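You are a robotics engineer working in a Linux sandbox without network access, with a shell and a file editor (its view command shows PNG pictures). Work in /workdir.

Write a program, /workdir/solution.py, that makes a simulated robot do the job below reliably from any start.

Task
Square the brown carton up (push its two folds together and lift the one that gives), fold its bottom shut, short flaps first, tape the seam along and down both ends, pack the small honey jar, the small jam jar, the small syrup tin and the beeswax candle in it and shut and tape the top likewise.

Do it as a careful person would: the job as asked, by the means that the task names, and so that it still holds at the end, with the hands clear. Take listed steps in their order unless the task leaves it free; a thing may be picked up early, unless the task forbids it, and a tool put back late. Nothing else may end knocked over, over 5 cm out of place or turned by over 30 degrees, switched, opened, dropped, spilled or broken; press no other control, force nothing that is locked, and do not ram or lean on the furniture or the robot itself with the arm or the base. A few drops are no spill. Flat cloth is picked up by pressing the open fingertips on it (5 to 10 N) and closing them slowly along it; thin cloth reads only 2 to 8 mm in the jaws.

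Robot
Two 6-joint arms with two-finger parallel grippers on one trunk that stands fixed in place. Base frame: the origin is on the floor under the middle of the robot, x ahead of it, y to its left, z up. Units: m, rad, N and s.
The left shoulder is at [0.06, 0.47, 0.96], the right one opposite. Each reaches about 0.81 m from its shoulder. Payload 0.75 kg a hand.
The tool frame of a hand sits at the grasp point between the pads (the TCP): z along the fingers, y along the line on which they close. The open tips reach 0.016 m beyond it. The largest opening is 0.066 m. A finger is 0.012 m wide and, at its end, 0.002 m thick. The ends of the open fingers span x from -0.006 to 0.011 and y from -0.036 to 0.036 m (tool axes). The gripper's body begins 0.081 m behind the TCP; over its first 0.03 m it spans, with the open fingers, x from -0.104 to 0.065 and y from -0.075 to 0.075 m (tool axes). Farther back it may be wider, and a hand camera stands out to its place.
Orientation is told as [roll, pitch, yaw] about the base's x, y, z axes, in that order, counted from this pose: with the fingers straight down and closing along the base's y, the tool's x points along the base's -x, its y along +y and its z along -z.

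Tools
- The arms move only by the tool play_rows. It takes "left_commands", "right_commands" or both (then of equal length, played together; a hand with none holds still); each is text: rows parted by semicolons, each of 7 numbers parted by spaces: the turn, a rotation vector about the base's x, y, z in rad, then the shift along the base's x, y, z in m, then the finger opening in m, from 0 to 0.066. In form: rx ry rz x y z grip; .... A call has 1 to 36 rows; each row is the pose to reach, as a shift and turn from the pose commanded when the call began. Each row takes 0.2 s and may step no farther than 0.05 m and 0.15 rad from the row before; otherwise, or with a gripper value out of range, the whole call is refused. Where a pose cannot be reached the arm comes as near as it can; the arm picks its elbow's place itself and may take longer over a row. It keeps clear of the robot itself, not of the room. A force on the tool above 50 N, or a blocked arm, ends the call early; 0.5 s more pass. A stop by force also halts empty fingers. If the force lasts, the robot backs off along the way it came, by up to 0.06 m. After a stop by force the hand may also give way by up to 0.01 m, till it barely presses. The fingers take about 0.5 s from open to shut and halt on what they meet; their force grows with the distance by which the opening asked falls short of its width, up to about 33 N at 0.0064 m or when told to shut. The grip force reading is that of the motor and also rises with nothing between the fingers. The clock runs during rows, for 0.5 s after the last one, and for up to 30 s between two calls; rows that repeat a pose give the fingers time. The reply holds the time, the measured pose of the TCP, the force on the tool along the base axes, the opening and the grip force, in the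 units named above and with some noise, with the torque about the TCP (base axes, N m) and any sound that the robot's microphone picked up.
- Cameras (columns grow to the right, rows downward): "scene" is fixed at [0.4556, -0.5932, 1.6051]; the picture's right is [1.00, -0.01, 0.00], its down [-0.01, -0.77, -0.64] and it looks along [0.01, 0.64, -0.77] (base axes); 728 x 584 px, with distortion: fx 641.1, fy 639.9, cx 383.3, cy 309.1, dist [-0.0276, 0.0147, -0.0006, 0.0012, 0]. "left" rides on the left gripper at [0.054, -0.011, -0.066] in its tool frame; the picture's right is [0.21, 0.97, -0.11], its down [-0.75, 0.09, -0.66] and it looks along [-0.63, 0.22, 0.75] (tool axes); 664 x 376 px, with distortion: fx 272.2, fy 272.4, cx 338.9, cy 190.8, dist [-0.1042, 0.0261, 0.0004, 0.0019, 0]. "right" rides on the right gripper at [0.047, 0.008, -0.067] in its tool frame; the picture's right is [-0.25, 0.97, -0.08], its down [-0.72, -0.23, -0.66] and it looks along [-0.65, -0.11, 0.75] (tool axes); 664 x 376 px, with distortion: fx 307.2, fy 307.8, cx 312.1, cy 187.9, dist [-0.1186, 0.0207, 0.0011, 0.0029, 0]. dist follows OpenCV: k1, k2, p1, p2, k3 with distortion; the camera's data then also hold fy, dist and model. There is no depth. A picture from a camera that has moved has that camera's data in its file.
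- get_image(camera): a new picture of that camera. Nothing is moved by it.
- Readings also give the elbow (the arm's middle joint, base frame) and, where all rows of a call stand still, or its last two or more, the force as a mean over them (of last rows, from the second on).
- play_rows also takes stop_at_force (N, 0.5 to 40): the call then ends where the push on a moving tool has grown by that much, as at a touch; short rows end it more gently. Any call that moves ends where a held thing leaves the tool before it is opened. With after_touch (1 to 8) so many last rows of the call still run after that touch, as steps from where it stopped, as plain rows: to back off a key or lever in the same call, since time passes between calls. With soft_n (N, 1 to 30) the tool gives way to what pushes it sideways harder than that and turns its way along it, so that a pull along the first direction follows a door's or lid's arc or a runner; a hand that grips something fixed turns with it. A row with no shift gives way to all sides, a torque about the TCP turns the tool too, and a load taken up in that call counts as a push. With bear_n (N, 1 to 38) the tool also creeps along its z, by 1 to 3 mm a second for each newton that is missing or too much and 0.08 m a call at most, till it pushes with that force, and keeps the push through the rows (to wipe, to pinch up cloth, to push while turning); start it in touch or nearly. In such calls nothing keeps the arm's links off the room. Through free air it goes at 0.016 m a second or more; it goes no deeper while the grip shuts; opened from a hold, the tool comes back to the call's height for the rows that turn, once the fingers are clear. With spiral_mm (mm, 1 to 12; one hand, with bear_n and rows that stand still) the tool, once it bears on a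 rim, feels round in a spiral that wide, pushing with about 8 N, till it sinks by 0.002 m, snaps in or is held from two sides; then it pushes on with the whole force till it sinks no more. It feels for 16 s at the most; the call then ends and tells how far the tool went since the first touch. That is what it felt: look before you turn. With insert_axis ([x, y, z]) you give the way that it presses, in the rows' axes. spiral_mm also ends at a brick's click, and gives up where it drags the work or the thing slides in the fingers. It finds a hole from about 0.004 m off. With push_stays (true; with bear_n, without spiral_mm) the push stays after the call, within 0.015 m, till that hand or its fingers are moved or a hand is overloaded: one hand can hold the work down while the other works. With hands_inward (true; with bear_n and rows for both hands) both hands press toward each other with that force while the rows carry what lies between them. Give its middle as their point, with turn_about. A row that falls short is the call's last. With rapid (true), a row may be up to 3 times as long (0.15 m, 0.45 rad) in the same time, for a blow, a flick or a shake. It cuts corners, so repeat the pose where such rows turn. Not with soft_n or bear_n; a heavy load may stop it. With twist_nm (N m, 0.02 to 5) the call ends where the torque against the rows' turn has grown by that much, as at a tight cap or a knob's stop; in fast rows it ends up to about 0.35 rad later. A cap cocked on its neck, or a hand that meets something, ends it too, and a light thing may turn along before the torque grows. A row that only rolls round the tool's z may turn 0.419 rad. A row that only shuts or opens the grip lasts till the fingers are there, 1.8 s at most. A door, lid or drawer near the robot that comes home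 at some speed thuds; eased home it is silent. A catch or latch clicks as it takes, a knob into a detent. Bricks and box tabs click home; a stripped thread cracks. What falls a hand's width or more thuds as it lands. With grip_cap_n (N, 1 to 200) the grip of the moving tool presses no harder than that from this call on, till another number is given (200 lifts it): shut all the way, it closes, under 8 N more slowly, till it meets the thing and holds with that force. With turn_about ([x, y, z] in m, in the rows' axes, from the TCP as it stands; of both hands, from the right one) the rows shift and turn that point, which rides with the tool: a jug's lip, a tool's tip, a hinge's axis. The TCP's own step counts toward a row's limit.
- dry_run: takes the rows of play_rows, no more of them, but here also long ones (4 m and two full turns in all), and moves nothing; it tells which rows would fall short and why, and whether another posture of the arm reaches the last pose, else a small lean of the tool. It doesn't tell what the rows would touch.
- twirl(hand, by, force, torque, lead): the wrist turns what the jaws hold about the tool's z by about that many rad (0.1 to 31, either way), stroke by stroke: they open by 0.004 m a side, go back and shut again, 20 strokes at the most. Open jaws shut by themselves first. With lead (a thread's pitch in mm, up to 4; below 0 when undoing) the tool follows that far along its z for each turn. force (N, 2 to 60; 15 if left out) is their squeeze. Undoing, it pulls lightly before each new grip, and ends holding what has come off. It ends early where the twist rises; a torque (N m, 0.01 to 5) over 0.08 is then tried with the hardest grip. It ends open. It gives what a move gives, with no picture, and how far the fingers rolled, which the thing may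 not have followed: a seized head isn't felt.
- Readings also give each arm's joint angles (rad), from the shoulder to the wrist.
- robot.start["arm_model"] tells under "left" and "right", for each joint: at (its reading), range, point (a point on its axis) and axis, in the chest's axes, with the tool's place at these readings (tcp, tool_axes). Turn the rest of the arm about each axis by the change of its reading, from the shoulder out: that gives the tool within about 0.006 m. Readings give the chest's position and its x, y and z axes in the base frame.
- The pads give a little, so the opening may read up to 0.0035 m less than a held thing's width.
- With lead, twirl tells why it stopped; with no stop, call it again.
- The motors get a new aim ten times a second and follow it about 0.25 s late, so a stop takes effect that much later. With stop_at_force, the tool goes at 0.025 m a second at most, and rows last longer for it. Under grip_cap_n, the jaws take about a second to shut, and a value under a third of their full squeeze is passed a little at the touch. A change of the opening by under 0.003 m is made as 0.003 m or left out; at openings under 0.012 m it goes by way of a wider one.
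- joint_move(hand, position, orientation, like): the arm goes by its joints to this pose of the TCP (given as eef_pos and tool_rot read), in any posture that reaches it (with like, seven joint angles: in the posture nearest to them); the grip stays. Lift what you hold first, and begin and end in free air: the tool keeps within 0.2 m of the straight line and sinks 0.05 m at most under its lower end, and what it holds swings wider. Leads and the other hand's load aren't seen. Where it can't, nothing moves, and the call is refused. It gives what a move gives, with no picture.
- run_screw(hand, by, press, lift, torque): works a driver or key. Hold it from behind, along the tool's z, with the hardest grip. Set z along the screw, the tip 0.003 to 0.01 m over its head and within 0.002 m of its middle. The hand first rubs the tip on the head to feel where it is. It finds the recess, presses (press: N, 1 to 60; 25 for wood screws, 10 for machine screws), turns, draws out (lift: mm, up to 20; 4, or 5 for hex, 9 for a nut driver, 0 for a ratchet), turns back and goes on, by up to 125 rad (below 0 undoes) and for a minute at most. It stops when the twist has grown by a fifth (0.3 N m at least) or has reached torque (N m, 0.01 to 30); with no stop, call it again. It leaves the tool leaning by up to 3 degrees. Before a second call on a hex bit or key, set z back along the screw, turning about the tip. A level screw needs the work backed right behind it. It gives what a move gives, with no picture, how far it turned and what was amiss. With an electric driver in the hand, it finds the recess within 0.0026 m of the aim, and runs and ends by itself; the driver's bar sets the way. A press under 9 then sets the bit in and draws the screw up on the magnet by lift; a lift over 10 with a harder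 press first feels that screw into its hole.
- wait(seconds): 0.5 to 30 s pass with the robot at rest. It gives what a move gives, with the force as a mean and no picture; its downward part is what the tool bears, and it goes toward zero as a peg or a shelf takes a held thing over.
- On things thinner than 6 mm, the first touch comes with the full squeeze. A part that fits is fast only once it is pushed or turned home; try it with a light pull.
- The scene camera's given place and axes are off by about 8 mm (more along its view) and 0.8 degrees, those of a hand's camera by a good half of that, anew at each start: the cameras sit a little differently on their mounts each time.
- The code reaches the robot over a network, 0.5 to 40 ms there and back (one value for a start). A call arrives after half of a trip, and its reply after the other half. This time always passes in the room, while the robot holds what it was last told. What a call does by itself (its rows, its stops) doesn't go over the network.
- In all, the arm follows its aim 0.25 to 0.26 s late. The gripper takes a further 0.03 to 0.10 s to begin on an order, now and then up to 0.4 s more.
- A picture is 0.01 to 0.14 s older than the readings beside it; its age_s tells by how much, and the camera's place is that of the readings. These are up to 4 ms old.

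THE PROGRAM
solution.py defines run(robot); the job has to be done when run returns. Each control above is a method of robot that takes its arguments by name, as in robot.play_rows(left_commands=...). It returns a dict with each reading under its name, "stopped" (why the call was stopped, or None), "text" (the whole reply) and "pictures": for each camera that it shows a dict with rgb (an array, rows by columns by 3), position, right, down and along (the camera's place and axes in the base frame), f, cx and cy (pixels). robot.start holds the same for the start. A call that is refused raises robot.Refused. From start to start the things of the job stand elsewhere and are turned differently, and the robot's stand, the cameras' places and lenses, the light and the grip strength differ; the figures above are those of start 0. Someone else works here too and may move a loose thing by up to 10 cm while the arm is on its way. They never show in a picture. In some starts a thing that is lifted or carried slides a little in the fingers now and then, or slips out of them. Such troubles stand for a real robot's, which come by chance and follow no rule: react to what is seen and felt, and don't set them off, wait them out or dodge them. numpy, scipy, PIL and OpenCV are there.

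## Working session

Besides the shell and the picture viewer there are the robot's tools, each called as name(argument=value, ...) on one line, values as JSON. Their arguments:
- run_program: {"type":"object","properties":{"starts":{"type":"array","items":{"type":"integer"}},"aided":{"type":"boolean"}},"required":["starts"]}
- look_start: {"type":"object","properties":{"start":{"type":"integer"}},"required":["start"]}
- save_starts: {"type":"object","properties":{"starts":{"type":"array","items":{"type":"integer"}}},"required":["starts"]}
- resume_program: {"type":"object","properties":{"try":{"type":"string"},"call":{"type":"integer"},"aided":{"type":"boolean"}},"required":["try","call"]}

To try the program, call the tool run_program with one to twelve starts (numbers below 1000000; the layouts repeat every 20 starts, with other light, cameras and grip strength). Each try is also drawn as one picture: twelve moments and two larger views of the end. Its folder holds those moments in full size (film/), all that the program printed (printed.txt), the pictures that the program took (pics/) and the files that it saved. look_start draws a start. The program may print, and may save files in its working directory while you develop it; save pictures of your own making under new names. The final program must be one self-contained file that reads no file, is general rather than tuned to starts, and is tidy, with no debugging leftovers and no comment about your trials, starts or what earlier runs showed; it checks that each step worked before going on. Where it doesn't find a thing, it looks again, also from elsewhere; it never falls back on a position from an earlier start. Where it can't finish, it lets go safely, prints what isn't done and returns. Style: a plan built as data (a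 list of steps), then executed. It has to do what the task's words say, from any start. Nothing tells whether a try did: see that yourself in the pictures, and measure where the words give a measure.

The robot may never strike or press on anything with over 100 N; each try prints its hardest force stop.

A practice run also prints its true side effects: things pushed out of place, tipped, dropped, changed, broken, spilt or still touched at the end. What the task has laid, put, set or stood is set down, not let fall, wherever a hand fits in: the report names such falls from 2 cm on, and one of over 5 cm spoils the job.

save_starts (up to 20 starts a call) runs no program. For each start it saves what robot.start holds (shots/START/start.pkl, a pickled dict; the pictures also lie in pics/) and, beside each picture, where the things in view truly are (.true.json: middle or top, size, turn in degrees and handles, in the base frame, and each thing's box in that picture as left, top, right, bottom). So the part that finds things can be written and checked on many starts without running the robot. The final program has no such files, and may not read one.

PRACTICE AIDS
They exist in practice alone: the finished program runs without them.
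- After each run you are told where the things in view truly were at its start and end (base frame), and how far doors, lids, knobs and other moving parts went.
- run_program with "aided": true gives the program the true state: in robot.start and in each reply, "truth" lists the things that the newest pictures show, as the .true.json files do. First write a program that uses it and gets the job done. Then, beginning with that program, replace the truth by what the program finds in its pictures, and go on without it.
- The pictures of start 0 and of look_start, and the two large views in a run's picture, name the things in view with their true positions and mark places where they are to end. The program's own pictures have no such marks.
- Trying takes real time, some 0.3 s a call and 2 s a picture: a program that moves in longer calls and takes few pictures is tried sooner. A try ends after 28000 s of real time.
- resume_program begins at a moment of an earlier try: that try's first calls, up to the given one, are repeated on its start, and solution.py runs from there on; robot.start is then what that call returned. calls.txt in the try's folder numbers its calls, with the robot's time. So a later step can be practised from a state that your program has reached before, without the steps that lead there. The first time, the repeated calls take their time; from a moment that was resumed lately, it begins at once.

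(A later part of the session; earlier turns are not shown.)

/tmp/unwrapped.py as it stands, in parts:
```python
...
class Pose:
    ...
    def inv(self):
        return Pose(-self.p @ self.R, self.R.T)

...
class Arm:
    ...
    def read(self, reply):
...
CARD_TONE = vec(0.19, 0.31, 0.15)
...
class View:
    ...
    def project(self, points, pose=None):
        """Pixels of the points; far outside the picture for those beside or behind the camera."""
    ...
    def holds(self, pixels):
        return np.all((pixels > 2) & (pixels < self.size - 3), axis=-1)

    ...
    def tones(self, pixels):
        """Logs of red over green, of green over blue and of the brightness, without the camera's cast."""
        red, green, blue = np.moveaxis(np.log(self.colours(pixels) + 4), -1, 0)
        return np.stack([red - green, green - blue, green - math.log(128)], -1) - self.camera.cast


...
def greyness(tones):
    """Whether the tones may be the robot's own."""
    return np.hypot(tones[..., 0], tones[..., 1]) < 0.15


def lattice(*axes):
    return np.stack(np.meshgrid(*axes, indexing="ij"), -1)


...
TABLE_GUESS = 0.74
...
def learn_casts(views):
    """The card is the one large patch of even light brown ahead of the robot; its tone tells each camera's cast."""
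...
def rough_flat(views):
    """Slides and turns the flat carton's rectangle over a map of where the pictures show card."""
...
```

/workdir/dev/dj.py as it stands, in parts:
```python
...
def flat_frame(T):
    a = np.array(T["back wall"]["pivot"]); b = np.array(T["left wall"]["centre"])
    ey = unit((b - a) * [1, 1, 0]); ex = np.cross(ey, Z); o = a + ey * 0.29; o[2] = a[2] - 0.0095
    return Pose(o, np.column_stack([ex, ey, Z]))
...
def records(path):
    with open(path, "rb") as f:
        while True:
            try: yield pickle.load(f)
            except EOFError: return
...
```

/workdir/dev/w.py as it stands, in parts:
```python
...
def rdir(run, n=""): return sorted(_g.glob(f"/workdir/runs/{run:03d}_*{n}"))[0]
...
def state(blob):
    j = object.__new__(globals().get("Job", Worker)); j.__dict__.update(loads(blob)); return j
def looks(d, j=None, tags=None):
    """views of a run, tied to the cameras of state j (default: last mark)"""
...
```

View /workdir/my/a.png

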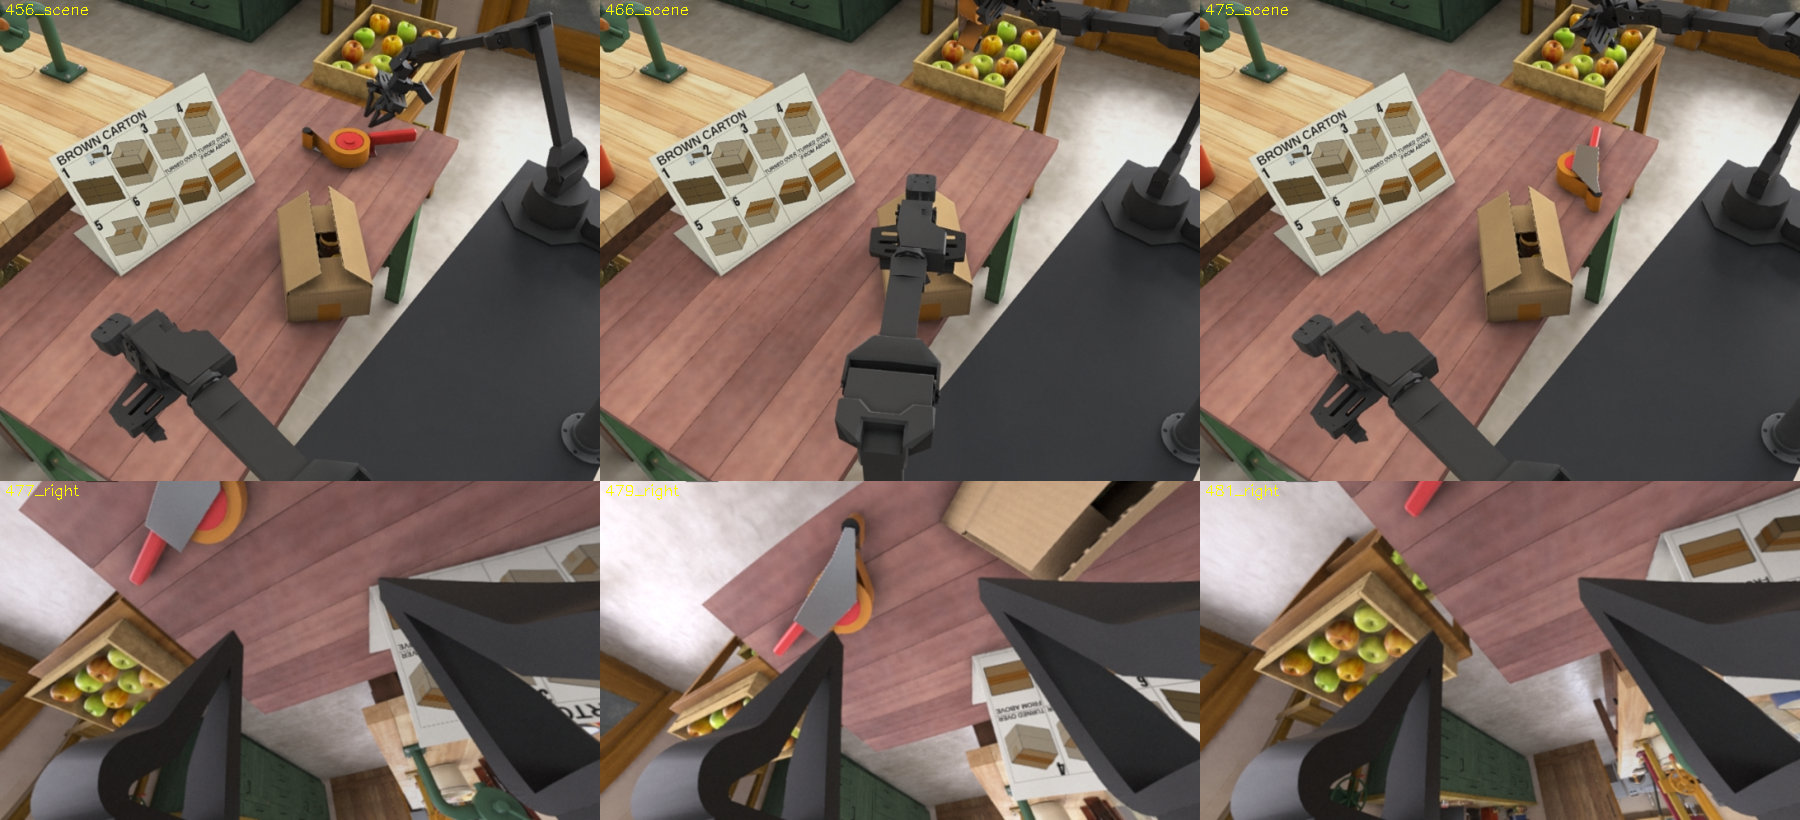

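```bash
cd /workdir/dev; cat > t1.py <<'E'
exec(open("/workdir/dev/w.py").read())
d=rdir(146,"973"); R=list(records(d+"/looks.pkl")); j=state(R[0]["state"]); j,V=looks(d,j)
print(len(V), [v.camera.name[0] for v in V[:36]])
V=V[:33]
def show(views):
    grid = lattice(np.arange(0.25, 0.65, 0.01), np.arange(-0.3, 0.3, 0.01), [TABLE_GUESS]).reshape(-1, 3)
    F=flat_frame(views[-1].T); L=F.inv()@grid; ins=(np.abs(L[:,0])<0.11)&(L[:,1]>-0.26)&(L[:,1]<0.09); out=(np.abs(L[:,0])>0.17)|(L[:,1]<-0.33)|(L[:,1]>0.16)
    for c in j.cameras.values():
        a=[];b=[]
        for v in views:
            if v.camera is c:
                p=v.project(grid); t=v.tones(p)+c.cast; ok=v.holds(p)&~greyness(t); a.append(t[ok&ins]); b.append(t[ok&out])
        a=np.vstack(a)-CARD_TONE;b=np.vstack(b)-CARD_TONE
        print(c.name,"cast",c.cast,"card",len(a),np.percentile(a,[10,50,90],axis=0).T.ravel(),"table",len(b),np.median(b,axis=0))
learn_casts(V[:17]); show(V[:17]); learn_casts(V); show(V); print(rough_flat(V))
E
python3 t1.py; grep -n "learn_casts\|\.cast" p*.py
```

```text
161 ['l', 'r', 's', 'l', 'r', 'l', 'r', 'l', 'r', 's', 'l', 'r', 'l', 'r', 'l', 'r', 's', 'l', 'l', 'l', 'l', 'l', 'l', 'l', 'l', 'r', 'r', 'r', 'r', 'r', 'r', 'r', 'r', 'l', 'r', 's']
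left cast [ 0.024 -0.009 -0.038] card 496 [-0.004  0.039  0.061 -0.09  -0.077 -0.071  0.273  0.32   0.367] table 1355 [ 0.024 -0.007 -0.052]
right cast [-0.044  0.025  0.049] card 1206 [-0.05  -0.044 -0.037  0.014  0.025  0.035 -0.008  0.041  0.079] table 1299 [-0.084  0.109 -0.339]
scene cast [0.049 0.075 0.109] card 546 [-0.049  0.046  0.053 -0.137  0.067  0.082 -1.161  0.097  0.134] table 1240 [ 0.004  0.133 -0.291]
left cast [ 0.023 -0.007 -0.028] card 5493 [-0.039 -0.004  0.044 -0.086 -0.076 -0.068  0.313  0.366  0.402] table 4236 [ 0.019 -0.015 -0.021]
right cast [-0.043  0.026  0.016] card 6520 [-0.051 -0.043 -0.036  0.015  0.027  0.038 -0.058  0.011  0.064] table 4318 [-0.085  0.102 -0.377]
scene cast [0.049 0.075 0.109] card 546 [-0.049  0.046  0.053 -0.137  0.067  0.082 -1.161  0.097  0.134] table 1240 [ 0.004  0.133 -0.291]
(np.float64(0.10098191297731611), array([ 0.449,  0.03 ,  0.74 , -0.349]))
p1_sight.py:14:        self.cast = np.zeros(3)
p1_sight.py:73:        return np.stack([red - green, green - blue, green - math.log(128)], -1) - self.camera.cast
p2_flat.py:71:def learn_casts(views):
p2_flat.py:79:        samples = np.vstack(tones) + camera.cast - CARD_TONE
p2_flat.py:84:            camera.cast = samples[crowd].mean(axis=0)
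p6_work.py:110:        learn_casts(views)
p6_work.py:119:        learn_casts(views)
```

```bash
cd /workdir/dev; cat > t2.py <<'E'
exec(open("/workdir/dev/w.py").read())
seen={}
for f in sorted(glob.glob("/workdir/runs/*_start*/marks.pkl")):
    n=f.split("/")[-2]
    try: j=state(next(records(f))["state"]); seen[n.split("_")[1]]=(n,[(c.name,c.cast) for c in j.cameras.values()])
    except Exception as e: pass
L=sorted([(c[0]+c[2],n,name,c) for n,cs in seen.values() for name,c in cs],key=lambda r:-r[0])
print(len(seen),len(L)); A=np.array([l[3] for l in L]); print(np.percentile(A,[0,1,10,50,90,99,100],axis=0).T, A.std(axis=0))
for l in L[:10]+L[-5:]: print("%.2f"%l[0],*l[1:])
E
python3 t2.py; cat p4_carton.py
```

```text
133 397
[[-0.189 -0.137 -0.057  0.005  0.074  0.123  0.173]
 [-0.135 -0.114 -0.054  0.012  0.09   0.144  0.228]
 [-0.205 -0.14  -0.046  0.063  0.18   0.253  0.279]] [0.055 0.058 0.088]
0.29 053_start111 right [0.074 0.004 0.214]
0.28 115_start800 left [ 0.022 -0.082  0.263]
0.28 118_start813 scene [0.002 0.061 0.279]
0.28 096_start213 left [ 0.065 -0.     0.215]
0.25 123_start867 left [0.041 0.115 0.213]
0.25 096_start213 scene [ 0.103 -0.077  0.146]
0.25 124_start720 scene [0.037 0.046 0.209]
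0.24 093_start201 left [ 0.001 -0.001  0.24 ]
0.24 053_start119 left [-0.011  0.088  0.252]
0.24 123_start832 right [0.11  0.024 0.129]
-0.14 123_start870 right [-0.016  0.059 -0.122]
-0.15 083_start27 right [-0.07   0.053 -0.078]
-0.16 104_start508 right [-0.023  0.07  -0.139]
-0.19 067_start8 right [ 0.012  0.001 -0.205]
-0.21 104_start516 right [-0.058  0.11  -0.148]


# ---------------------------------------------------------------- the opened carton

HALF_WIDTH, HALF_LENGTH, HALF_HEIGHT, FLAP, CARD = 0.0868, 0.1218, 0.0505, 0.0866, 0.0035
SHORT_HINGE = 0.0467
LONG_FLAPS, SHORT_FLAPS = [0, 2], [1, 3]
ACROSS_SEAM = np.linspace(-0.048, 0.048, 25)
# Points round a panel, the ways along its edges and the ways out, as shares of its middle and its half sides.
PANEL_EDGES = np.stack([(X + out + along * share, along, out) for along, out in ((Y, Z), (Y, -Z), (Z, Y), (Z, -Y))
                        for share in np.linspace(-0.85, 0.85, 10 if along[1] else 5)], axis=1)
# Which of the eight panels' points lie on the flaps' free edges.
FREE_EDGES = np.outer(np.arange(8) >= 4, PANEL_EDGES[2, :, 2] >= 0).ravel()


class Carton:
    """The opened carton. Its frame is at its middle, y along the seam and z toward the flaps that are worked on.

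    Sides 0 to 3 face +x, +y, -x and -y. A flap's angle counts inward from upright.
    """

    def __init__(self, place):
        self.place = np.array(place, float)
        self.shear = np.zeros(1)
        self.flaps = np.zeros(4)
        self.lying = False
        self.on_flaps = True
        self.taped = False

    def moved(self, foot):
        """A copy that stands at this frame on the table."""
        carton = copy.deepcopy(self)
        carton.place = np.r_[foot.p, rad(heading(foot.R[:, 0]))]
        return carton

    @property
    def foot(self):
        """The frame on the table under its middle."""
        return table_frame(self.place)

    @property
    def frame(self):
        return self.foot @ self.tipped(0 if self.lying else 90)

    @property
    def top(self):
        """The frame at the middle of the seam."""
        return self.frame @ Pose(Z * (HALF_HEIGHT + CARD / 2))

    def tipped(self, degrees):
        """Its frame over the table when it is raised so far from lying on its near wall."""
        side = HALF_WIDTH * math.cos(self.shear[0]) + CARD / 2
        end = HALF_HEIGHT + (FLAP if self.on_flaps else CARD / 2)
        return Pose(Z * (side * math.cos(rad(degrees)) + end * math.sin(rad(degrees))), spin(Y, degrees - 90))

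    @property
    def skew(self):
        """How far the shear has shifted the far wall."""
        return HALF_WIDTH * vec(math.cos(self.shear[0]) - 1, math.sin(self.shear[0]), 0)

    def hinge(self, side):
        """The middle of a flap's hinge, half the hinge as a vector, and the way inward."""
        across_carton = HALF_WIDTH * vec(math.cos(self.shear[0]), math.sin(self.shear[0]), 0)
        middle, half = (across_carton, Y * HALF_LENGTH) if side in LONG_FLAPS else (Y * HALF_LENGTH, -across_carton)
        sign = 1 if side < 2 else -1
        height = HALF_HEIGHT if side in LONG_FLAPS else SHORT_HINGE
        return middle * sign + Z * height, half * sign, unit(np.cross(Z, half * sign))

    def on_flap(self, side, degrees, reach, off=0.0, along=0.0):
        """A point off the outer face of a flap at this angle, that far from its hinge."""
        middle, half, inward = self.hinge(side)
        c, s = math.cos(rad(degrees)), math.sin(rad(degrees))
        return middle + unit(half) * along + reach * (c * Z + s * inward) + off * (s * Z - c * inward)

    def grip(self, side, degrees, end, tilt, roll=0):
        """The fingertips' pose that pinches a long flap from the left (1) or right (-1), at its very end if no short flap stands there."""
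        hinge = Pose(self.hinge(side)[0], spin(Y, degrees * (side - 1)))
        return hinge @ Pose((0, end * (0.09 if self.flaps[2 - end] > 1 else 0.045), 0.057), aim(-90 * end, tilt, roll))

    def flap_through(self, side, point):
        """The angle of the flap whose outer face touches the point, and the point's distance from the hinge."""
        middle, _, inward = self.hinge(side)
        across_hinge, up = (point - middle) @ inward, (point - middle)[2]
        reach = math.hypot(across_hinge, up)
        return deg(math.atan2(across_hinge, up) + 0.003 / reach), reach

    def resistance(self, side, point, extra=0.0):
        """The force at this point that bends the flap from where it rests to there."""
        angle, reach = self.flap_through(side, point)
        rest = deg(self.flaps[side])
        torque = np.interp(angle, (rest, 15 + rest + abs(rest) / 2), (0, 0.28 if side in LONG_FLAPS else 0.2)) + extra
        return (self.on_flap(side, angle, 0, -1) - self.on_flap(side, angle, 0)) * torque / reach

    def panels(self):
        """Walls, then flaps, each as its middle and two half sides in the base frame."""
        walls, flaps = [], []
        depth = HALF_HEIGHT + FLAP * self.on_flaps
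        for side, angle in enumerate(self.flaps):
            middle, half, inward = self.hinge(side)
            up = Z * (middle[2] + depth - 0.004 * (self.on_flaps and side in SHORT_FLAPS)) / 2
            out = (math.cos(angle) * Z + math.sin(angle) * inward) * FLAP / 2
            walls.append((middle - up, half, up))
            flaps.append((middle + out, half - unit(half) * 0.0038, out))
        frame = self.frame
        return np.array(walls + flaps) @ frame.R.T + np.outer((1, 0, 0), frame.p)

    def solids(self):
        return [Solid(Pose(middle, np.column_stack([unit(a), unit(b), unit(np.cross(a, b))])), (norm(a), norm(b), CARD / 2))
                for middle, a, b in self.panels()]

    def edges(self):
        """Points on the edges of all panels, the ways along the edges and the ways out from them."""
        return (PANEL_EDGES[:, None] @ self.panels()).reshape(3, -1, 3)


def edge_field(view, blur):
    """The way that edges run round each pixel, as a complex number of twice their angle; about 1 long on a clear edge."""
    colours = contrasts(view.smooth)
    slope = np.gradient(colours, axis=0) - 1j * np.gradient(colours, axis=1)
    field = np.sum(slope ** 2, axis=2) / (np.sum(np.abs(slope) ** 2, axis=2) + 0.01)
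    return cv2.GaussianBlur(np.dstack([field.real, field.imag]), (0, 0), blur) @ (1, 1j) * math.hypot(1, blur * 0.7)


def edge_fit(carton, fields, shifts=np.zeros((1, 3)), chosen=True):
    """For each shift of the carton and each point on its edges: how clearly a view shows it, or nan where none could."""
    (points, along, _), solids, fits = carton.edges(), carton.solids(), []
    for view, field in fields.items():
        pose = view.pose
        seen = chosen & in_sight(points, pose.p, solids)
        run = (view.project(points[seen] + along[seen] * 0.01, pose) - view.project(points[seen], pose)) @ (1, 1j)
        pixels = view.project(points[seen] + shifts[:, None], pose)
        columns, rows = np.moveaxis(np.clip(pixels + 0.5, 0, view.size - 1).astype(int), -1, 0)
        fit = (field[rows, columns] * np.exp(-2j * np.angle(run))).real
        fits.append(np.where(view.holds(pixels) & view.shows(pixels), fit.clip(0, 1), np.nan))
    return np.hstack(fits)


def search_place(carton, views, count):
    """Tries places, turns and shears so many steps round those that the carton is thought to have, and keeps the best."""
    fields, steps = {view: edge_field(view, 4) for view in views}, np.arange(-count, count + 1)
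    shifts = lattice(steps * 0.01, steps * 0.01, [0]).reshape(-1, 3)
    trials = itertools.product(carton.place + np.outer(steps, (0, 0, 0, rad(4))), carton.shear + np.unique(steps // 2)[:, None] * rad(6))
    results = []
    for carton.place, carton.shear in trials:
        gains = np.nansum(edge_fit(carton, fields, shifts) - 0.2, axis=1)
        results.append((gains.max(), carton.place + np.r_[shifts[gains.argmax()], 0], carton.shear))
    _, carton.place, carton.shear = max(results, key=lambda result: result[0])


def search_flaps(carton, fields):
    """Tries each flap at all angles at which it can rest and keeps the best; in doubt, the one that it is thought to have."""
    for side in LONG_FLAPS + SHORT_FLAPS + LONG_FLAPS:
        expected, results = carton.flaps[side], []
        for carton.flaps[side] in np.radians(range(-40 if side in LONG_FLAPS else -4, 93, 4)):
            surprise = min(abs(carton.flaps[side] - expected), 1.0)
            results.append((np.nansum(edge_fit(carton, fields, chosen=FREE_EDGES) - 0.3) - 5 * surprise, carton.flaps[side]))
        carton.flaps[side] = max(results)[1]


def refine_carton(carton, views):
    """Fits place, shear and flap angles to the edges that lie near to where they are thought to be."""
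    def misses():
        points = carton.edges()[0]
        return np.concatenate([np.sum((view.project(points[good], pose) - found) * weights, axis=1)
                               for view, pose, (good, found, weights) in zip(views, poses, matches)])

    poses = [view.pose for view in views]
    unknowns = [(values, values.copy(), spreads) for values, spreads in
                ((carton.place, vec(0.02, 0.02, 1e-5, 0.1)), (carton.shear, vec(0.1)), (carton.flaps, np.full(4, 1e-4 if carton.taped else 0.05)))]
    for reach in (0.008, 0.005, 0.003):
        points, along, out = carton.edges()
        matches = []
        for view, pose in zip(views, poses):
            found, normals, span, change = strongest_edges(view, points, along, out, reach)
            good = (change > 0.25) & view.holds(found) & in_sight(points, pose.p, carton.solids())
            matches.append((good, found[good], (normals / (1 + span / 2)[:, None])[good]))
        adjust(unknowns, misses)


def fit_carton(carton, views, count):
    """How well the views show the edges of a copy of the carton that is fitted to them, from 0 to 1, and that copy."""
    carton, fields = copy.deepcopy(carton), {view: edge_field(view, 2) for view in views}
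    search_place(carton, views, count)
    refine_carton(carton, views)
    if not carton.taped:
        search_flaps(carton, fields)
    refine_carton(carton, views)
    fit = edge_fit(carton, fields)
    return np.nansum(fit) / max(np.isfinite(fit).sum(), 150), carton


def tape_seen(carton, views):
    """For rows of points across the seam, from one end wall over the top to the other: where the views show tape, and where anything."""
    end = HALF_LENGTH + CARD / 2
    seam = np.vstack([stroke((0, -end, -0.022), (0, -end, -0.008), 3), stroke(Y * -0.11, Y * 0.11, 19), stroke((0, end, -0.012), (0, end, -0.038), 3)])
    points = carton.top @ (seam[:, None] + np.outer(ACROSS_SEAM, X))
    taped = shown = False
    for view in views:
        pixels = view.project(points)
        seen = view.holds(pixels) & view.shows(pixels) & in_sight(points, view.pose.p, carton.solids())
        taped, shown = taped | seen & (view.tones(pixels)[..., :2].sum(axis=-1) > 0.75), shown | seen
    return taped, shown


def is_whole(taped, shown):
    """Whether the tape that is seen lies over all of the seam and down both ends."""
    middle = len(ACROSS_SEAM) // 2
    return taped[:, middle].mean() >= 0.7 and not (shown & ~taped)[:, middle].any()
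```

```bash
cd /workdir/dev; cat ed.py; cat p7_job.py | sed -n 1,140p
```

```text
def sub(f, a, b):
    s = open("/workdir/dev/" + f).read(); assert s.count(a) == 1, (f, a[:60], s.count(a)); open("/workdir/dev/" + f, "w").write(s.replace(a, b))
def span(f, a, b, new):
    s = open("/workdir/dev/" + f).read(); i = s.index(a); j = s.index(b, i) if b else len(s); open("/workdir/dev/" + f, "w").write(s[:i] + new + s[j:])


# ---------------------------------------------------------------- the job

# Where the carton is worked on: the azimuth of its seam, and the y and the least x of its middle.
MIDWAY, ACROSS, ASLANT, DRAWN_IN = (90, 0.0, 0.41), (90, -0.04, 0.41), (133, -0.07, 0.41), (128, -0.08, 0.35)
# The posture in which the right wrist bends through to its other side, with the gun hanging nose down.
GUN_UP = vec(0.0, -0.05, 1.85, 0, 0.3, -0.5)
GUN_READY = GUN_UP * (1, 1, 1, 1, -1, 1)
# Stations of the gun's roller: y along the seam, z over the top, and by how many degrees the handle leads.
WALL = HALF_LENGTH + 0.014
BESIDE_WALL = (-WALL - 0.03, -0.036, -50)
ROUND_EDGE = [(-WALL - 0.012, 0.016, -45), (-WALL + 0.003, 0.038, -20), (-0.105, 0.036, 0)]
SEAM_START = vec(-0.105, 0.012, 0)
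# Places in the carton that the left short flap passes when it is folded in.
SLOTS = ((0.034, -0.07), (-0.03, -0.052), (0.036, 0.003), (-0.034, 0.011))


def path_of(arm, beats):
    return [point for beat in beats.values() for point in beat.get(arm, ())]


def apart(frame, other):
    """How far the carton's ends move from one frame to the other."""
    return max(norm(frame @ end - other @ end) for end in (Y * HALF_LENGTH, Y * -HALF_LENGTH))


def standing(frame, shear=0.0, on_flaps=True):
    carton = Carton(np.r_[frame.p, rad(heading(frame.R[:, 0]))])
    carton.shear[0], carton.on_flaps = rad(shear), on_flaps
    return carton


class Job(Worker):

    def __init__(self, robot):
        super().__init__(robot)
        self.packed, self.give, self.tape_aim = {}, 0.0, 0.0
        self.views, self.inspected = [], None

    def workplace(self, azimuth, y, least_x=0.41):
        """A frame on the table for the carton, its seam at this azimuth, as near to the robot as the table's edge allows."""
        for x in np.arange(least_x, 0.53, 0.005):
            frame = Pose((x, y, self.level), spin(Z, azimuth - 90))
            if self.table.distance(frame @ ring(0.095, -0.1)).max() < 0:
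                break
        return frame

    def squaring(self, x, stop_turn=0, pry_turn=0, pry_tilt=32):
        """The moves that open the flat carton out; x is where along the folds the hands work."""
        left, right = self.arms
        frame = self.flat.frame @ Pose(X * x)

        def stop(y, z):
            return frame @ Pose((0, y, z), aim(-90 + stop_turn, 42, -90))

        def pry(y, z, angle=0):
            tilt = np.interp(angle, (55, 116), (32, pry_tilt))
            return frame @ Pose((0, y, z), aim(90 + pry_turn, tilt, 90)) @ Pose(Y * OPEN / 2)

        def lift(*stages):
            return [pry(-0.12 - radius * math.cos(rad(angle)), CARD + radius * math.sin(rad(angle)), angle) for angle, radius in stages]

        return {"ready": {left: [(stop(0.13, 0.03), 0.0)], right: [(pry(-0.303, 0.03), OPEN)]},
                "down": {left: [stop(0.13, 0.001)], right: [pry(-0.303, 0.01)]},
                "touch": {left: [stop(0.122, 0.001)], right: [pry(-0.289, 0.01)]},
                "crack": {left: [stop(0.122, 0.001)], right: lift((8, 0.169), (16, 0.169), (24, 0.169))},
                "lift": {left: [stop(0.123, 0.001)], right: lift((40, 0.169), (55, 0.169))},
                "erect": {left: [stop(0.125, 0.001)], right: lift((70, 0.16), (82, 0.159), (96, 0.158))},
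                "give way": {left: [stop(0.155, 0.04), (stop(0.27, 0.12), OPEN)]},
                "overbend": {right: lift((106, 0.157), (116, 0.157), (125, 0.159), *[(131, 0.161)] * 3,
                                         (122, 0.17), (109, 0.176), (96, 0.18), (88, 0.21))}}

    def crack_open(self, beats, force):
        """Pushes the folds together at the level of their creases and lifts the right one, if it gives."""
        left, right = self.arms

        def squeeze(beat, push):
            inward = {left: -self.flat.frame.R[:, 1], right: unit(beat[left][-1].p - beat[right][-1] @ (Y * -OPEN / 2))}
            self.go({arm: [arm.pressing(pose, (inward[arm] - Z * 0.18) * push) + Z * trims[arm] for pose in path + path[-1:]]
                     for arm, path in beat.items()}, step=0.007); self.say("touch", F=self.flat.frame)
            return ((left.pose.p - right.pose @ (Y * -OPEN / 2)) @ self.flat.frame.R)[1:]

        trims = {left: 0, right: 0}
        squeeze(beats["down"], 0)
        for share in (0.25, 0.5, 0.75, 1):
            squeeze({arm: [beats["down"][arm][0].blend(beats["touch"][arm][0], share)] for arm in self.arms}, 0)
            for arm in self.arms:
                trims[arm] += 0.6 * (beats["touch"][arm][0].p[2] - arm.pose.p[2])
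        squeeze(beats["touch"], 4)
        span = norm(squeeze(beats["touch"], force))
        if abs(span - 0.411) > 0.01:
            raise Trouble("a hand has missed its fold")
        given = span - norm(squeeze(beats["crack"], force)); note("span %.4f given %.4f" % (span, given))
        if given < 0.003:
            squeeze(beats["touch"], 7)
            squeeze(beats["down"], 0)
            raise Trouble("the fold does not give")
        if given > 0.022 or abs(norm(squeeze(beats["lift"], 7) - (0.24, 0)) - 0.171) > 0.009:
            raise Trouble("a hand has slipped off its fold")

    def square_up(self):
        left, right = self.arms
        if self.attempt:
            views, self.carton = self.look("scene"), None
            for arm, place in itertools.product(self.arms, (*HIGH_LOOKS[:3], REST)):
                self.travel(arm, mirrored(arm, *place), OPEN)
                views += self.look(arm)
            self.find_flat(views, 100)
        x, *pry = self.easiest(right, lambda x, *pry: path_of(right, self.squaring(x, 0, *pry)),
                               variants((0, -0.025, 0.025), (0, 12, -12, 24, -24), (32, 45, 58)))
        stop = self.easiest(left, lambda *stop: path_of(left, self.squaring(x, *stop)), variants((0, 12, -12, 24, 36)))
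        beats = self.squaring(x, *stop, *pry)
        self.make_room({arm: path_of(arm, beats) for arm in self.arms},
                       np.c_[self.flat.frame @ stroke((-0.12, 0.12, 0.02), (0.12, 0.12, 0.02), 16), [0.02] * 16])
        self.mark("parked")
        for arm, [(pose, opening)] in beats["ready"].items():
            self.travel(arm, pose, opening)
        self.crack_open(beats, (16 + 2 * self.attempt) * self.firmness)
        flat, self.flat.place = self.flat.frame, None
        for name, beat in list(beats.items())[5:]:
            self.go(beat, step=0.03 if name == "give way" else 0.014); self.say(name, F=flat)
        self.carton = standing(flat @ Pose(Y * -0.049), -25)
        self.carton.lying = True

    def working_room(self):
        """Balls that cover the table where the carton is worked on."""
        spots = lattice(np.linspace(-0.07, 0.07, 4), np.linspace(-0.17, 0.17, 8), [0.04]).reshape(-1, 3)
        frames = [self.workplace(*place) for place in stroke(MIDWAY, ASLANT, 3)]
        return np.vstack([np.c_[frame @ spots, np.full(len(spots), 0.045)] for frame in frames]
                         + [self.sweep(arm, path)[1] for arm, path in self.flipping(frames[0], frames[0]).items()])

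    def make_room(self, paths, *more):
        """Sets aside what stands in the way of the hands' paths, of more balls or of later work."""
        wanted = np.vstack([self.sweep(arm, path)[1] for arm, path in paths.items()] + [self.working_room(), *more])
        for item in self.in_the_way(wanted):
            if item is not self.gun:
                self.set_aside(item, wanted)

    def track(self, views):
```

```bash
cd /workdir/dev; grep -n "    def " p7_job.py; cat p8_plan.py; cat p5_robot.py
```

```text
36:    def __init__(self, robot):
41:    def workplace(self, azimuth, y, least_x=0.41):
49:    def squaring(self, x, stop_turn=0, pry_turn=0, pry_tilt=32):
54:        def stop(y, z):
57:        def pry(y, z, angle=0):
61:        def lift(*stages):
74:    def crack_open(self, beats, force):
78:        def squeeze(beat, push):
102:    def square_up(self):
126:    def working_room(self):
133:    def make_room(self, paths, *more):
140:    def track(self, views):
150:    def inspect(self, *arms):
166:    def expect(self, shear, *flaps):
175:    def work(self, paths, step=0.012):
179:    def pinch(self, arm, pose, opening, *then):
185:    def let_go(self, arm):
188:    def stand_up(self):
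194:        def tipping(tilt, y, azimuth):
214:    def bending(self, arm, side, path, extra=0.0):
219:    def against(self, arm, hold, side, path):
224:    def carry(self, paths, opening, force, carton):
236:    def slide(self, target):
242:            def sliding(tilt, lean):
250:    def drag(self, target, again):
255:        def preference(arm):
262:            def dragging(tilt, roll):
278:    def bring(self, station, leeway):
292:    def fold_first(self):
301:            def gripped(tilt):
313:        def push(angle, off=0.003):
332:    def fold_long(self):
342:        def gripped(tilt, *angles):
345:        def short(side, angle, reach, x=0.013):
348:        def far(turn, tilt):
351:        def near(turn, tilt):
384:    def lift_gun(self):
387:        def grasp():
396:    def take_gun(self):
402:    def return_gun(self):
413:    def hoisted(self, pose):
419:    def straighten_gun(self, top):
425:        def nudge(turn, tilt):
435:    def gun_at(self, top, *station):
439:    def roller_over(self, top):
442:    def shift_gun(self, give, slide=0.0):
449:    def roll(self, top, stations, push=np.zeros(3)):
463:    def run_wall(self, top, stations, force, limit):
477:    def land(self, top, station):
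487:    def start_strip(self, top, force):
497:    def run_seam(self, top, stations):
512:    def lay_tape(self):
518:        def astride(turn, tilt):
521:        def behind(tilt):
524:        def over_stand(z):
552:    def taping_place(self):
560:    def tape(self):
573:    def tape_found(self):
579:    def check_tape(self):
590:    def flipping(self, start, end):
601:    def turn_over(self):
610:    def flare(self):
615:            def flaring(tilt, turn):
624:    def packing(self, item, limit=4.0):
647:    def shift_for(self, plan, side):
665:    def pack(self, item):
688:    def check_packed(self, item):
696:    def back_off(self, arm):
698:        def room(shift):
706:    def clear_hands(self):


# ---------------------------------------------------------------- the plan

Step = collections.namedtuple("Step", "name act check", defaults=(None,))
TRIES = 5
# Ranges of a flap's angle.
UP, OUT, HALF_DOWN, DOWN_IN = (-45, 30), (-45, 3), (32, 100), (68, 140)


def make_plan(job):
    def shutting(face):
        return [Step(f"fold the {face}'s first short flap", job.fold_first, partial(job.expect, 6, UP, DOWN_IN, UP)),
                Step(f"fold the {face}'s other flaps", job.fold_long, partial(job.expect, 6, HALF_DOWN, DOWN_IN, HALF_DOWN, DOWN_IN)),
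                Step(f"tape the {face}", job.tape, job.check_tape)]

    return [Step("find the carton, the things and the tape gun", job.survey),
            Step("square the carton up", job.square_up, partial(job.expect, 60)),
            Step("stand the carton bottom up", job.stand_up, partial(job.expect, 50)),
            *shutting("bottom"),
            Step("turn the carton over", job.turn_over, partial(job.expect, 8, UP, UP, UP, UP)),
            Step("bend the top's long flaps out", job.flare, partial(job.expect, 8, OUT, UP, OUT, UP)),
            *(Step(f"pack the {item.name}", partial(job.pack, item), partial(job.check_packed, item)) for item in job.items),
            *shutting("top"),
            Step("take the hands clear", job.clear_hands)]


def succeeds(name, *actions):
    """Runs the actions till one of them fails, for whatever reason, and tells what went wrong."""
    try:
        for action in filter(None, actions):
            action()
    except Exception as trouble:
        print(f"Could not {name}: {trouble}"); note("TROUBLE", name, [f.lineno for f in traceback.extract_tb(trouble.__traceback__)][1:-1], str(trouble)[:90])
        return False
    return True


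def carry_out(job, step):
    job.firmness = 1.0
    for job.attempt in range(TRIES):
        if succeeds(step.name, step.act, step.check):
            return True
        if not any(succeeds("take the hands clear", job.clear_hands) for _ in range(3)):
            break
    return False


def run(robot):
    job = Job(robot)
    undone = list(itertools.dropwhile(partial(carry_out, job), make_plan(job)))
    print("Not done: " + "; ".join(step.name for step in undone) if undone else "The job is done.")


# ---------------------------------------------------------------- keeping clear

FINGER_BALLS = vec((0, 0, -0.005, 0.005), (0, 0.003, -0.025, 0.011), (0, 0.006, -0.05, 0.016), (0, 0.008, -0.075, 0.022))
RAIL_BALLS = vec((0.016, 0.062, -0.11, 0.016), (-0.016, 0.062, -0.11, 0.016), (0, 0.03, -0.115, 0.03))
BODY_BALLS = vec((-0.088, 0, -0.131, 0.03), (-0.05, 0, -0.145, 0.022), (0.05, 0, -0.093, 0.021),
                 (0, 0, -0.135, 0.036), (0, 0, -0.18, 0.036), (0, 0, -0.216, 0.036))
STAND = Solid(Pose((0, 0, 0.4)), (0.18, 0.62, 0.435))


def carried(balls, pose):
    return np.column_stack([pose @ balls[:, :3], balls[:, 3]])


def hand_balls(pose, opening):
    """The hand as rows of (x, y, z, radius)."""
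    half = np.vstack([FINGER_BALLS + (0, opening / 2, 0, 0), RAIL_BALLS])
    return carried(np.vstack([half, half * (1, -1, 1, 1), BODY_BALLS]), pose)


def suits_table(pose):
    """Whether a hand at this pose over the table closes level and keeps off it."""
    return abs(pose.R[2, 1]) < 0.1 and np.all(hand_balls(pose, OPEN) @ (0, 0, 1, -1) > 0.003)


def arm_balls(arm, q, opening):
    """The hand, what it holds, and the links."""
    pose = arm.place(q)
    wrist = pose @ vec(0, 0, -0.216)
    elbow = arm.shoulder + rotv(Z * q[0]) @ vec(math.sin(q[1] + CRANK), 0, math.cos(q[1] + CRANK)) * UPPER_ARM
    links = np.column_stack([stroke(wrist, elbow, 7)[1:], np.full(6, 0.034)])
    return np.vstack([hand_balls(pose, opening), carried(arm.bulk, pose), links])


def gaps(balls, solids):
    """How near the balls come to each solid."""
    return np.array([np.min(solid.distance(balls[:, :3]) - balls[:, 3]) for solid in solids])


def gap(balls, solids):
    return gaps(balls, solids).min(initial=1.0)


class Balls:
    """Balls as an obstacle."""

    def __init__(self, balls):
        self.balls = balls

    def distance(self, points):
        return np.min(np.linalg.norm(points[:, None] - self.balls[:, :3], axis=-1) - self.balls[:, 3], axis=1)


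def ease(arm, pose, near=RELAXED):
    """How far the joints stay from their ends, and the wrist from straight, at this pose; below 0 it is out of reach."""
    q = arm.joints(pose, near)
    return min(np.min(q - JOINT_LOW), np.min(JOINT_HIGH - q), q[4] * np.sign(near[4]) - LEAST_BEND - 0.04)


def route(arm, end, opening, solids, margin=0.02, dodges=()):
    """Postures that lead the arm from its aim to the end posture by straight ways of the joints, clear of the solids."""
    start = arm.q_sent
    needed = np.minimum.reduce([gaps(arm_balls(arm, q, opening), solids) - 0.004 for q in (start, end)] + [np.full(len(solids), margin)])
    stops = []
    for q in (start, end):
        pose = arm.place(q)
        inward = unit((arm.shoulder - pose.p) * (1, 1, 0))
        for shift in (pose.R[:, 2] * -0.05, Z * 0.04, Z * 0.1 + inward * 0.02, Z * 0.18 + inward * 0.06, Z * 0.1 + inward * 0.12,
                      Z * 0.26 + inward * 0.12, *dodges):
            stops.append(arm.joints(pose + shift, q))
        stops += [np.r_[q[0], lift, elbow, q[3:]] for lift, elbow in ((-0.6, 2.1), (-0.4, 1.6), (-0.9, 2.0))]
    nodes = [start, end] + [q for q in stops if np.all((q > JOINT_LOW) & (q < JOINT_HIGH)) and q[4] * np.sign(start[4]) > 0.2]

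    def is_clear(a, b):
        between = np.linspace(a, b, 3 + int(np.sum(np.abs(b - a) * JOINT_SWEEP) / 0.02))
        return np.all(gaps(np.vstack([arm_balls(arm, q, opening) for q in between]), solids) >= needed)

    def length(i, j):
        return norm((nodes[i] - nodes[j]) * JOINT_SWEEP) + 0.02

    queue, reached = [(0.0, 0.0, [0])], set()
    while queue:
        _, so_far, path = heapq.heappop(queue)
        if path[-1] in reached or (len(path) > 1 and not is_clear(nodes[path[-2]], nodes[path[-1]])):
            continue
        if path[-1] == 1:
            return [nodes[i] for i in path[1:]]
        reached.add(path[-1])
        for i in set(range(len(nodes))) - reached:
            heapq.heappush(queue, (so_far + length(path[-1], i) + length(i, 1), so_far + length(path[-1], i), path + [i]))
    return None
```

```bash
cd /workdir/dev; sed -n 384,590p p7_job.py; sed -n 696,730p p7_job.py
```

```text
    def lift_gun(self):
        right = self.right

        def grasp():
            ways = [way[1:] for way in self.grasps(self.gun) if way[1] is right]
            if not ways:
                raise Trouble("the right hand cannot get at the tape gun")
            return ways[0]

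        self.pick(self.gun, grasp)
        self.go({right: [self.hoisted(right.goal + Z * -0.03)]}, step=0.01)

    def take_gun(self):
        right = self.right
        self.lift_gun()
        self.travel(right, right.place(GUN_UP))
        self.swing(right, right.place(GUN_READY), GUN_READY)

    def return_gun(self):
        right = self.right
        if right.q[4] < 0:
            self.travel(right, right.place(GUN_READY))
            self.swing(right, right.place(GUN_UP), GUN_UP)
        if right in self.held and self.held[right][0] is self.gun:
            self.shift_gun(0)
            self.travel(right, self.hoisted(self.gun.home @ self.held[right][1].inv())); self.gunsay("hoisted %.4f" % (right.width - self.held[right][2]), Pose())
            self.put(right, self.gun.home)
            self.release(right)

    def hoisted(self, pose):
        """The hand's pose so high over this one that the gun's nose is free however it sags; from now on the arm allows for that."""
        right, held = self.right, self.held[self.right][1]
        right.bulk = np.vstack([carried(self.gun.balls, held @ self.gun.sagged(angle)) for angle in (0, 22, 45)])
        return pose + (Z * 0.17 + (right.shoulder - pose.p) * (0.065, 0.065, 0))

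    def straighten_gun(self, top):
        """The heavy gun sags in the jaws when it is lifted; now that it hangs, a left fingertip pushes it back by its side plate."""
        left, right = self.arms
        self.travel(right, self.gun_at(top, 0.03, 0.09, 20))
        held = self.held[right][1]

        def nudge(turn, tilt):
            return [Pose(right.pose @ held @ self.gun.sagged(angle) @ self.gun.plate, top.R @ aim(turn, tilt)) for angle in (55, 40, 25, 10, 0)]

        first, *path = nudge(*self.easiest(left, nudge, variants((-130, -120), (75, 85, 65))))
        self.travel(left, first, 0.0); self.gunsay("sagged", top)
        self.work({left: path}, step=0.01)
        self.settle({left: path[-1]}); self.gunsay("straight", top); self.peek("settled")
        self.go({left: [backed(path[-2], 0.06)]})
        right.bulk, self.held[right], self.give = carried(self.gun.balls, held), (self.gun, held, right.width), 0.0

    def gun_at(self, top, *station):
        """The hand's pose that has the roller at the station."""
        return top @ Pose(X * self.tape_aim) @ self.gun.rolling(*station) @ self.held[self.right][1].inv()

    def roller_over(self, top):
        return top.inv() @ self.right.pose @ self.held[self.right][1] @ self.gun.roller

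    def shift_gun(self, give, slide=0.0):
        """Takes note that the gun stands turned in the jaws by that much; it walks out of them a little as it turns."""
        gun, held, width = self.held[self.right]
        turn, self.give, pivot = give - self.give, give, held.inv().p
        held = held @ Pose(pivot, spin(Z, turn)) @ Pose(X * (slide + 0.00027 * abs(turn)) - pivot)
        self.held[self.right] = gun, held, width

    def roll(self, top, stations, push=np.zeros(3)):
        """Takes the roller through the stations (y, z, lean) with a push; tells whether tape was heard to come off the roll.

        A push on a wall may turn the gun in the jaws; how far shows in how much they are pried apart.
        """
        right = self.right
        _, held, width = self.held[right]
        path = [right.pressing(self.gun_at(top, *station), top.R @ push, held @ self.gun.roller) for station in stations]
        self.heard = ""
        self.go({right: path + path[-1:]}, step=0.008, turn=0.07)
        give = np.interp(right.width - width, (0.0002, 0.001, 0.0042, 0.0083, 0.014), (0, 5, 16, 23.5, 32))
        self.shift_gun(math.copysign(give, -stations[-1][0])); self.gunsay("roll", top)
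        return "rip" in self.heard

    def run_wall(self, top, stations, force, limit):
        """Rolls along an end wall, pressing harder till the tape is heard to take; returns the roller's y at each station."""
        inward, felt = Y * -np.sign(stations[0][0]), []
        for station in stations:
            for _ in range(9):
                give = self.give
                taken = self.roll(top, [station], inward * force)
                is_firm = abs(self.give - give) < 2
                if taken or (is_firm and force > limit + self.attempt):
                    break
                force += 2 * is_firm
            felt.append(self.roller_over(top)[1])
        return felt

    def land(self, top, station):
        """Presses the roller on the top, and farther in if it sinks past the edge; returns the top's frame, shifted likewise."""
        for _ in range(3):
            self.roll(top, [station], Z * -8)
            if self.roller_over(top)[2] > 0.004:
                return top
            top = top @ Pose(Y * 0.008)
            self.roll(top, station + vec((-0.016, 0.024, 0), (0, 0.024, 0)))
        raise Trouble("the roller has missed the top")

    def start_strip(self, top, force):
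        """Lays the tape up the right end wall and onto the top; returns the top's frame as it was felt."""
        felt = self.run_wall(top, stroke((-WALL, -0.04, -50), (-WALL, 0.008, -50), 4), force, 8)
        top = top @ Pose(Y * np.clip(felt[2] + WALL, -0.003, 0.012))
        self.shift_gun(0)
        self.roll(top, ROUND_EDGE)
        top = self.land(top, SEAM_START)
        self.shift_gun(self.give, self.roller_over(top)[2] - 0.012)
        return top

    def run_seam(self, top, stations):
        """Rolls along the top. Tape takes only close to the seam, so till it is heard all the way, the roller tries again to either side.

        Returns the top's frame, shifted toward where it took.
        """
        for aside in (0, -0.008, -0.016, 0.009):
            lane = top @ Pose(X * aside)
            if aside:
                self.roll(lane, stations[::-1] + (0, 0.02, 0))
                lane = self.land(lane, stations[0])
            self.roll(lane, stations, Z * -8)
            if self.heard.count("rip") >= np.ptp(stations[:, 0]) // 0.042:
                return top.blend(lane, 0.8)
        raise Trouble("the tape does not take on the seam")

    def lay_tape(self):
        """Lays one strip up the right end wall, along the seam and down the left end wall, and tears it off."""
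        left, right = self.arms
        self.inspect(left)
        top = self.carton.top

        def astride(turn, tilt):
            return [top @ Pose((0, 0.02, z), aim(-90 + turn, tilt)) for z in (0.075, 0.02, 0.002)]

        def behind(tilt):
            return [top @ Pose((x, y, z), aim(-130, tilt)) for x, y, z in ((0.15, 0.06, 0.05), (0.035, -0.02, 0.03), (0.03, -0.02, 0.002))]

        def over_stand(z):
            return next((WALL, z, lean) for lean in range(65, 0, -2) if gap(hand_balls(self.gun_at(top, WALL, z, lean), 0), [STAND]) > 0)

        self.straighten_gun(top)
        self.travel(right, self.gun_at(top, *BESIDE_WALL))
        over, lower, hold = astride(*self.easiest(left, astride, variants((0, -12), (45, 38, 30))))
        self.travel(left, over, OPEN)
        self.work({left: [lower, (hold, 0.04), left.pressing(hold, Z * -22 * self.firmness)]})
        self.carton.flaps[:] = rad(90); self.mark("start")
        top = self.start_strip(top, 6.5)
        if "snap" in self.heard:
            self.roll(top, [*ROUND_EDGE[::-1], BESIDE_WALL])
            top = self.start_strip(top, 8.5)
        top = self.run_seam(top, stroke(SEAM_START, (-0.04, 0.012, 0), 3))
        aside, lower, hold_again = behind(*self.easiest(left, behind, variants((45, 52, 38, 60))))
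        self.go({left: [hold, over, (aside, 0.0)]}, step=0.02)
        self.carton.taped = True
        top = self.run_seam(top, stroke((-0.04, 0.012, 0), (0.095, 0.012, 28), 6))
        top = top @ Pose(Z * np.clip(self.roller_over(top)[2] - 0.012, -0.01, 0.003))
        self.roll(top, [(0.119, 0.012, 28)], Z * -8)
        self.roll(top, [(0.124, 0.036, 35), (WALL, 0.038, 60), (WALL + 0.015, 0.01, 65), (WALL + 0.012, -0.009, 65)])
        self.work({left: [lower, hold_again, left.pressing(hold_again, Z * -22 * self.firmness)]}, step=0.02)
        down = [over_stand(z) for z in (-0.007, -0.027, -0.046)]
        self.run_wall(top, down, 4.5, 10)
        for station in (down[-1] + vec(0.022, 0, -13), (0.175, -0.035, 30), (0.175, 0.07, 30)):
            self.roll(top, [station])
        self.go({left: [hold_again, lower, aside]}, step=0.02)

    def taping_place(self):
        """The aslant workplace, drawn in as far as the gun needs to start clear of the leaflet."""
        for place in stroke(ASLANT, DRAWN_IN, 5):
            gun = standing(self.workplace(*place), 0, self.carton.on_flaps).top @ self.gun.rolling(*BESIDE_WALL)
            if gap(carried(self.gun.balls, gun), self.leaflet.solids()) > 0.03:
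                break
        return place

    def tape(self):
        """Lays a strip, unless a whole one is there already, and leaves the gun where it came from."""
        if not self.attempt:
            self.tape_aim = 0.005
        if not (self.carton.taped and is_whole(*self.tape_found())):
            self.bring(self.taping_place(), 0.06 if self.carton.taped else 0.025); self.mark("aslant")
            self.travel(self.left, mirrored(self.left, *REST))
            self.take_gun(); self.mark("gun")
            self.lay_tape(); self.mark("laid")
        elif self.gun.is_astray:
            self.lift_gun()
        self.return_gun()

    def tape_found(self):
        self.inspect()
        taped, shown = tape_seen(self.carton, self.views)
        self.carton.taped = taped.any(axis=1).mean() > 0.6
        return taped, shown

    def check_tape(self):
        """Checks the strip; if it lies to one side, a next one is aimed better."""
        taped, shown = self.tape_found()
        if self.carton.taped:
            self.tape_aim -= np.sum(taped * ACROSS_SEAM) / taped.sum()
        note("tape", "".join(".#"[int(a)] if b else " " for a, b in zip(taped[:, 12], shown[:, 12])), "aim %.4f" % self.tape_aim)
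        if not is_whole(taped, shown):
            raise Trouble("the tape has gaps")

    # ------------------------------------------------------------ turning over and packing

    def flipping(self, start, end):
    def back_off(self, arm):
        """Takes all push off the hand, lets go of card, and draws the hand back or up from what it touches."""
        def room(shift):
            return [gap(hand_balls(arm.pose + shift * share, arm.width), self.obstacles()) for share in (0, 0.25, 0.5, 0.75, 1)]

        self.go({arm: [arm.pose] + [0.03] * 3 * arm.has_card})
        shift = max(arm.pose.R[:, 2] * -0.045 + Z * 0.01, Z * 0.05, key=lambda shift: sum(room(shift)))
        if room(shift)[0] < 0.01:
            self.go({arm: [arm.pose + shift]}, step=0.015)

    def clear_hands(self):
        """Sets down what the hands hold, looks for what they have lost and brings them to rest."""
        lost = {arm: self.held[arm] for arm in self.emptied()}
        for arm, (thing, held, _) in lost.items():
            thing.place = np.r_[(arm.pose @ held).p[:2], self.level, 0]
            self.empty(arm)
        for arm in self.arms:
            with contextlib.suppress(Trouble):
                self.back_off(arm)
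            if arm is self.right:
                self.return_gun()
            if arm in self.held:
                self.set_down(arm, self.held[arm][0].home)
            if arm in lost:
                thing = lost[arm][0]
                self.seek(thing, arm, has_fallen=True)
                thing.is_astray = apart(thing.frame, thing.home) > 0.035
            self.travel(arm, mirrored(arm, *REST), OPEN)
```

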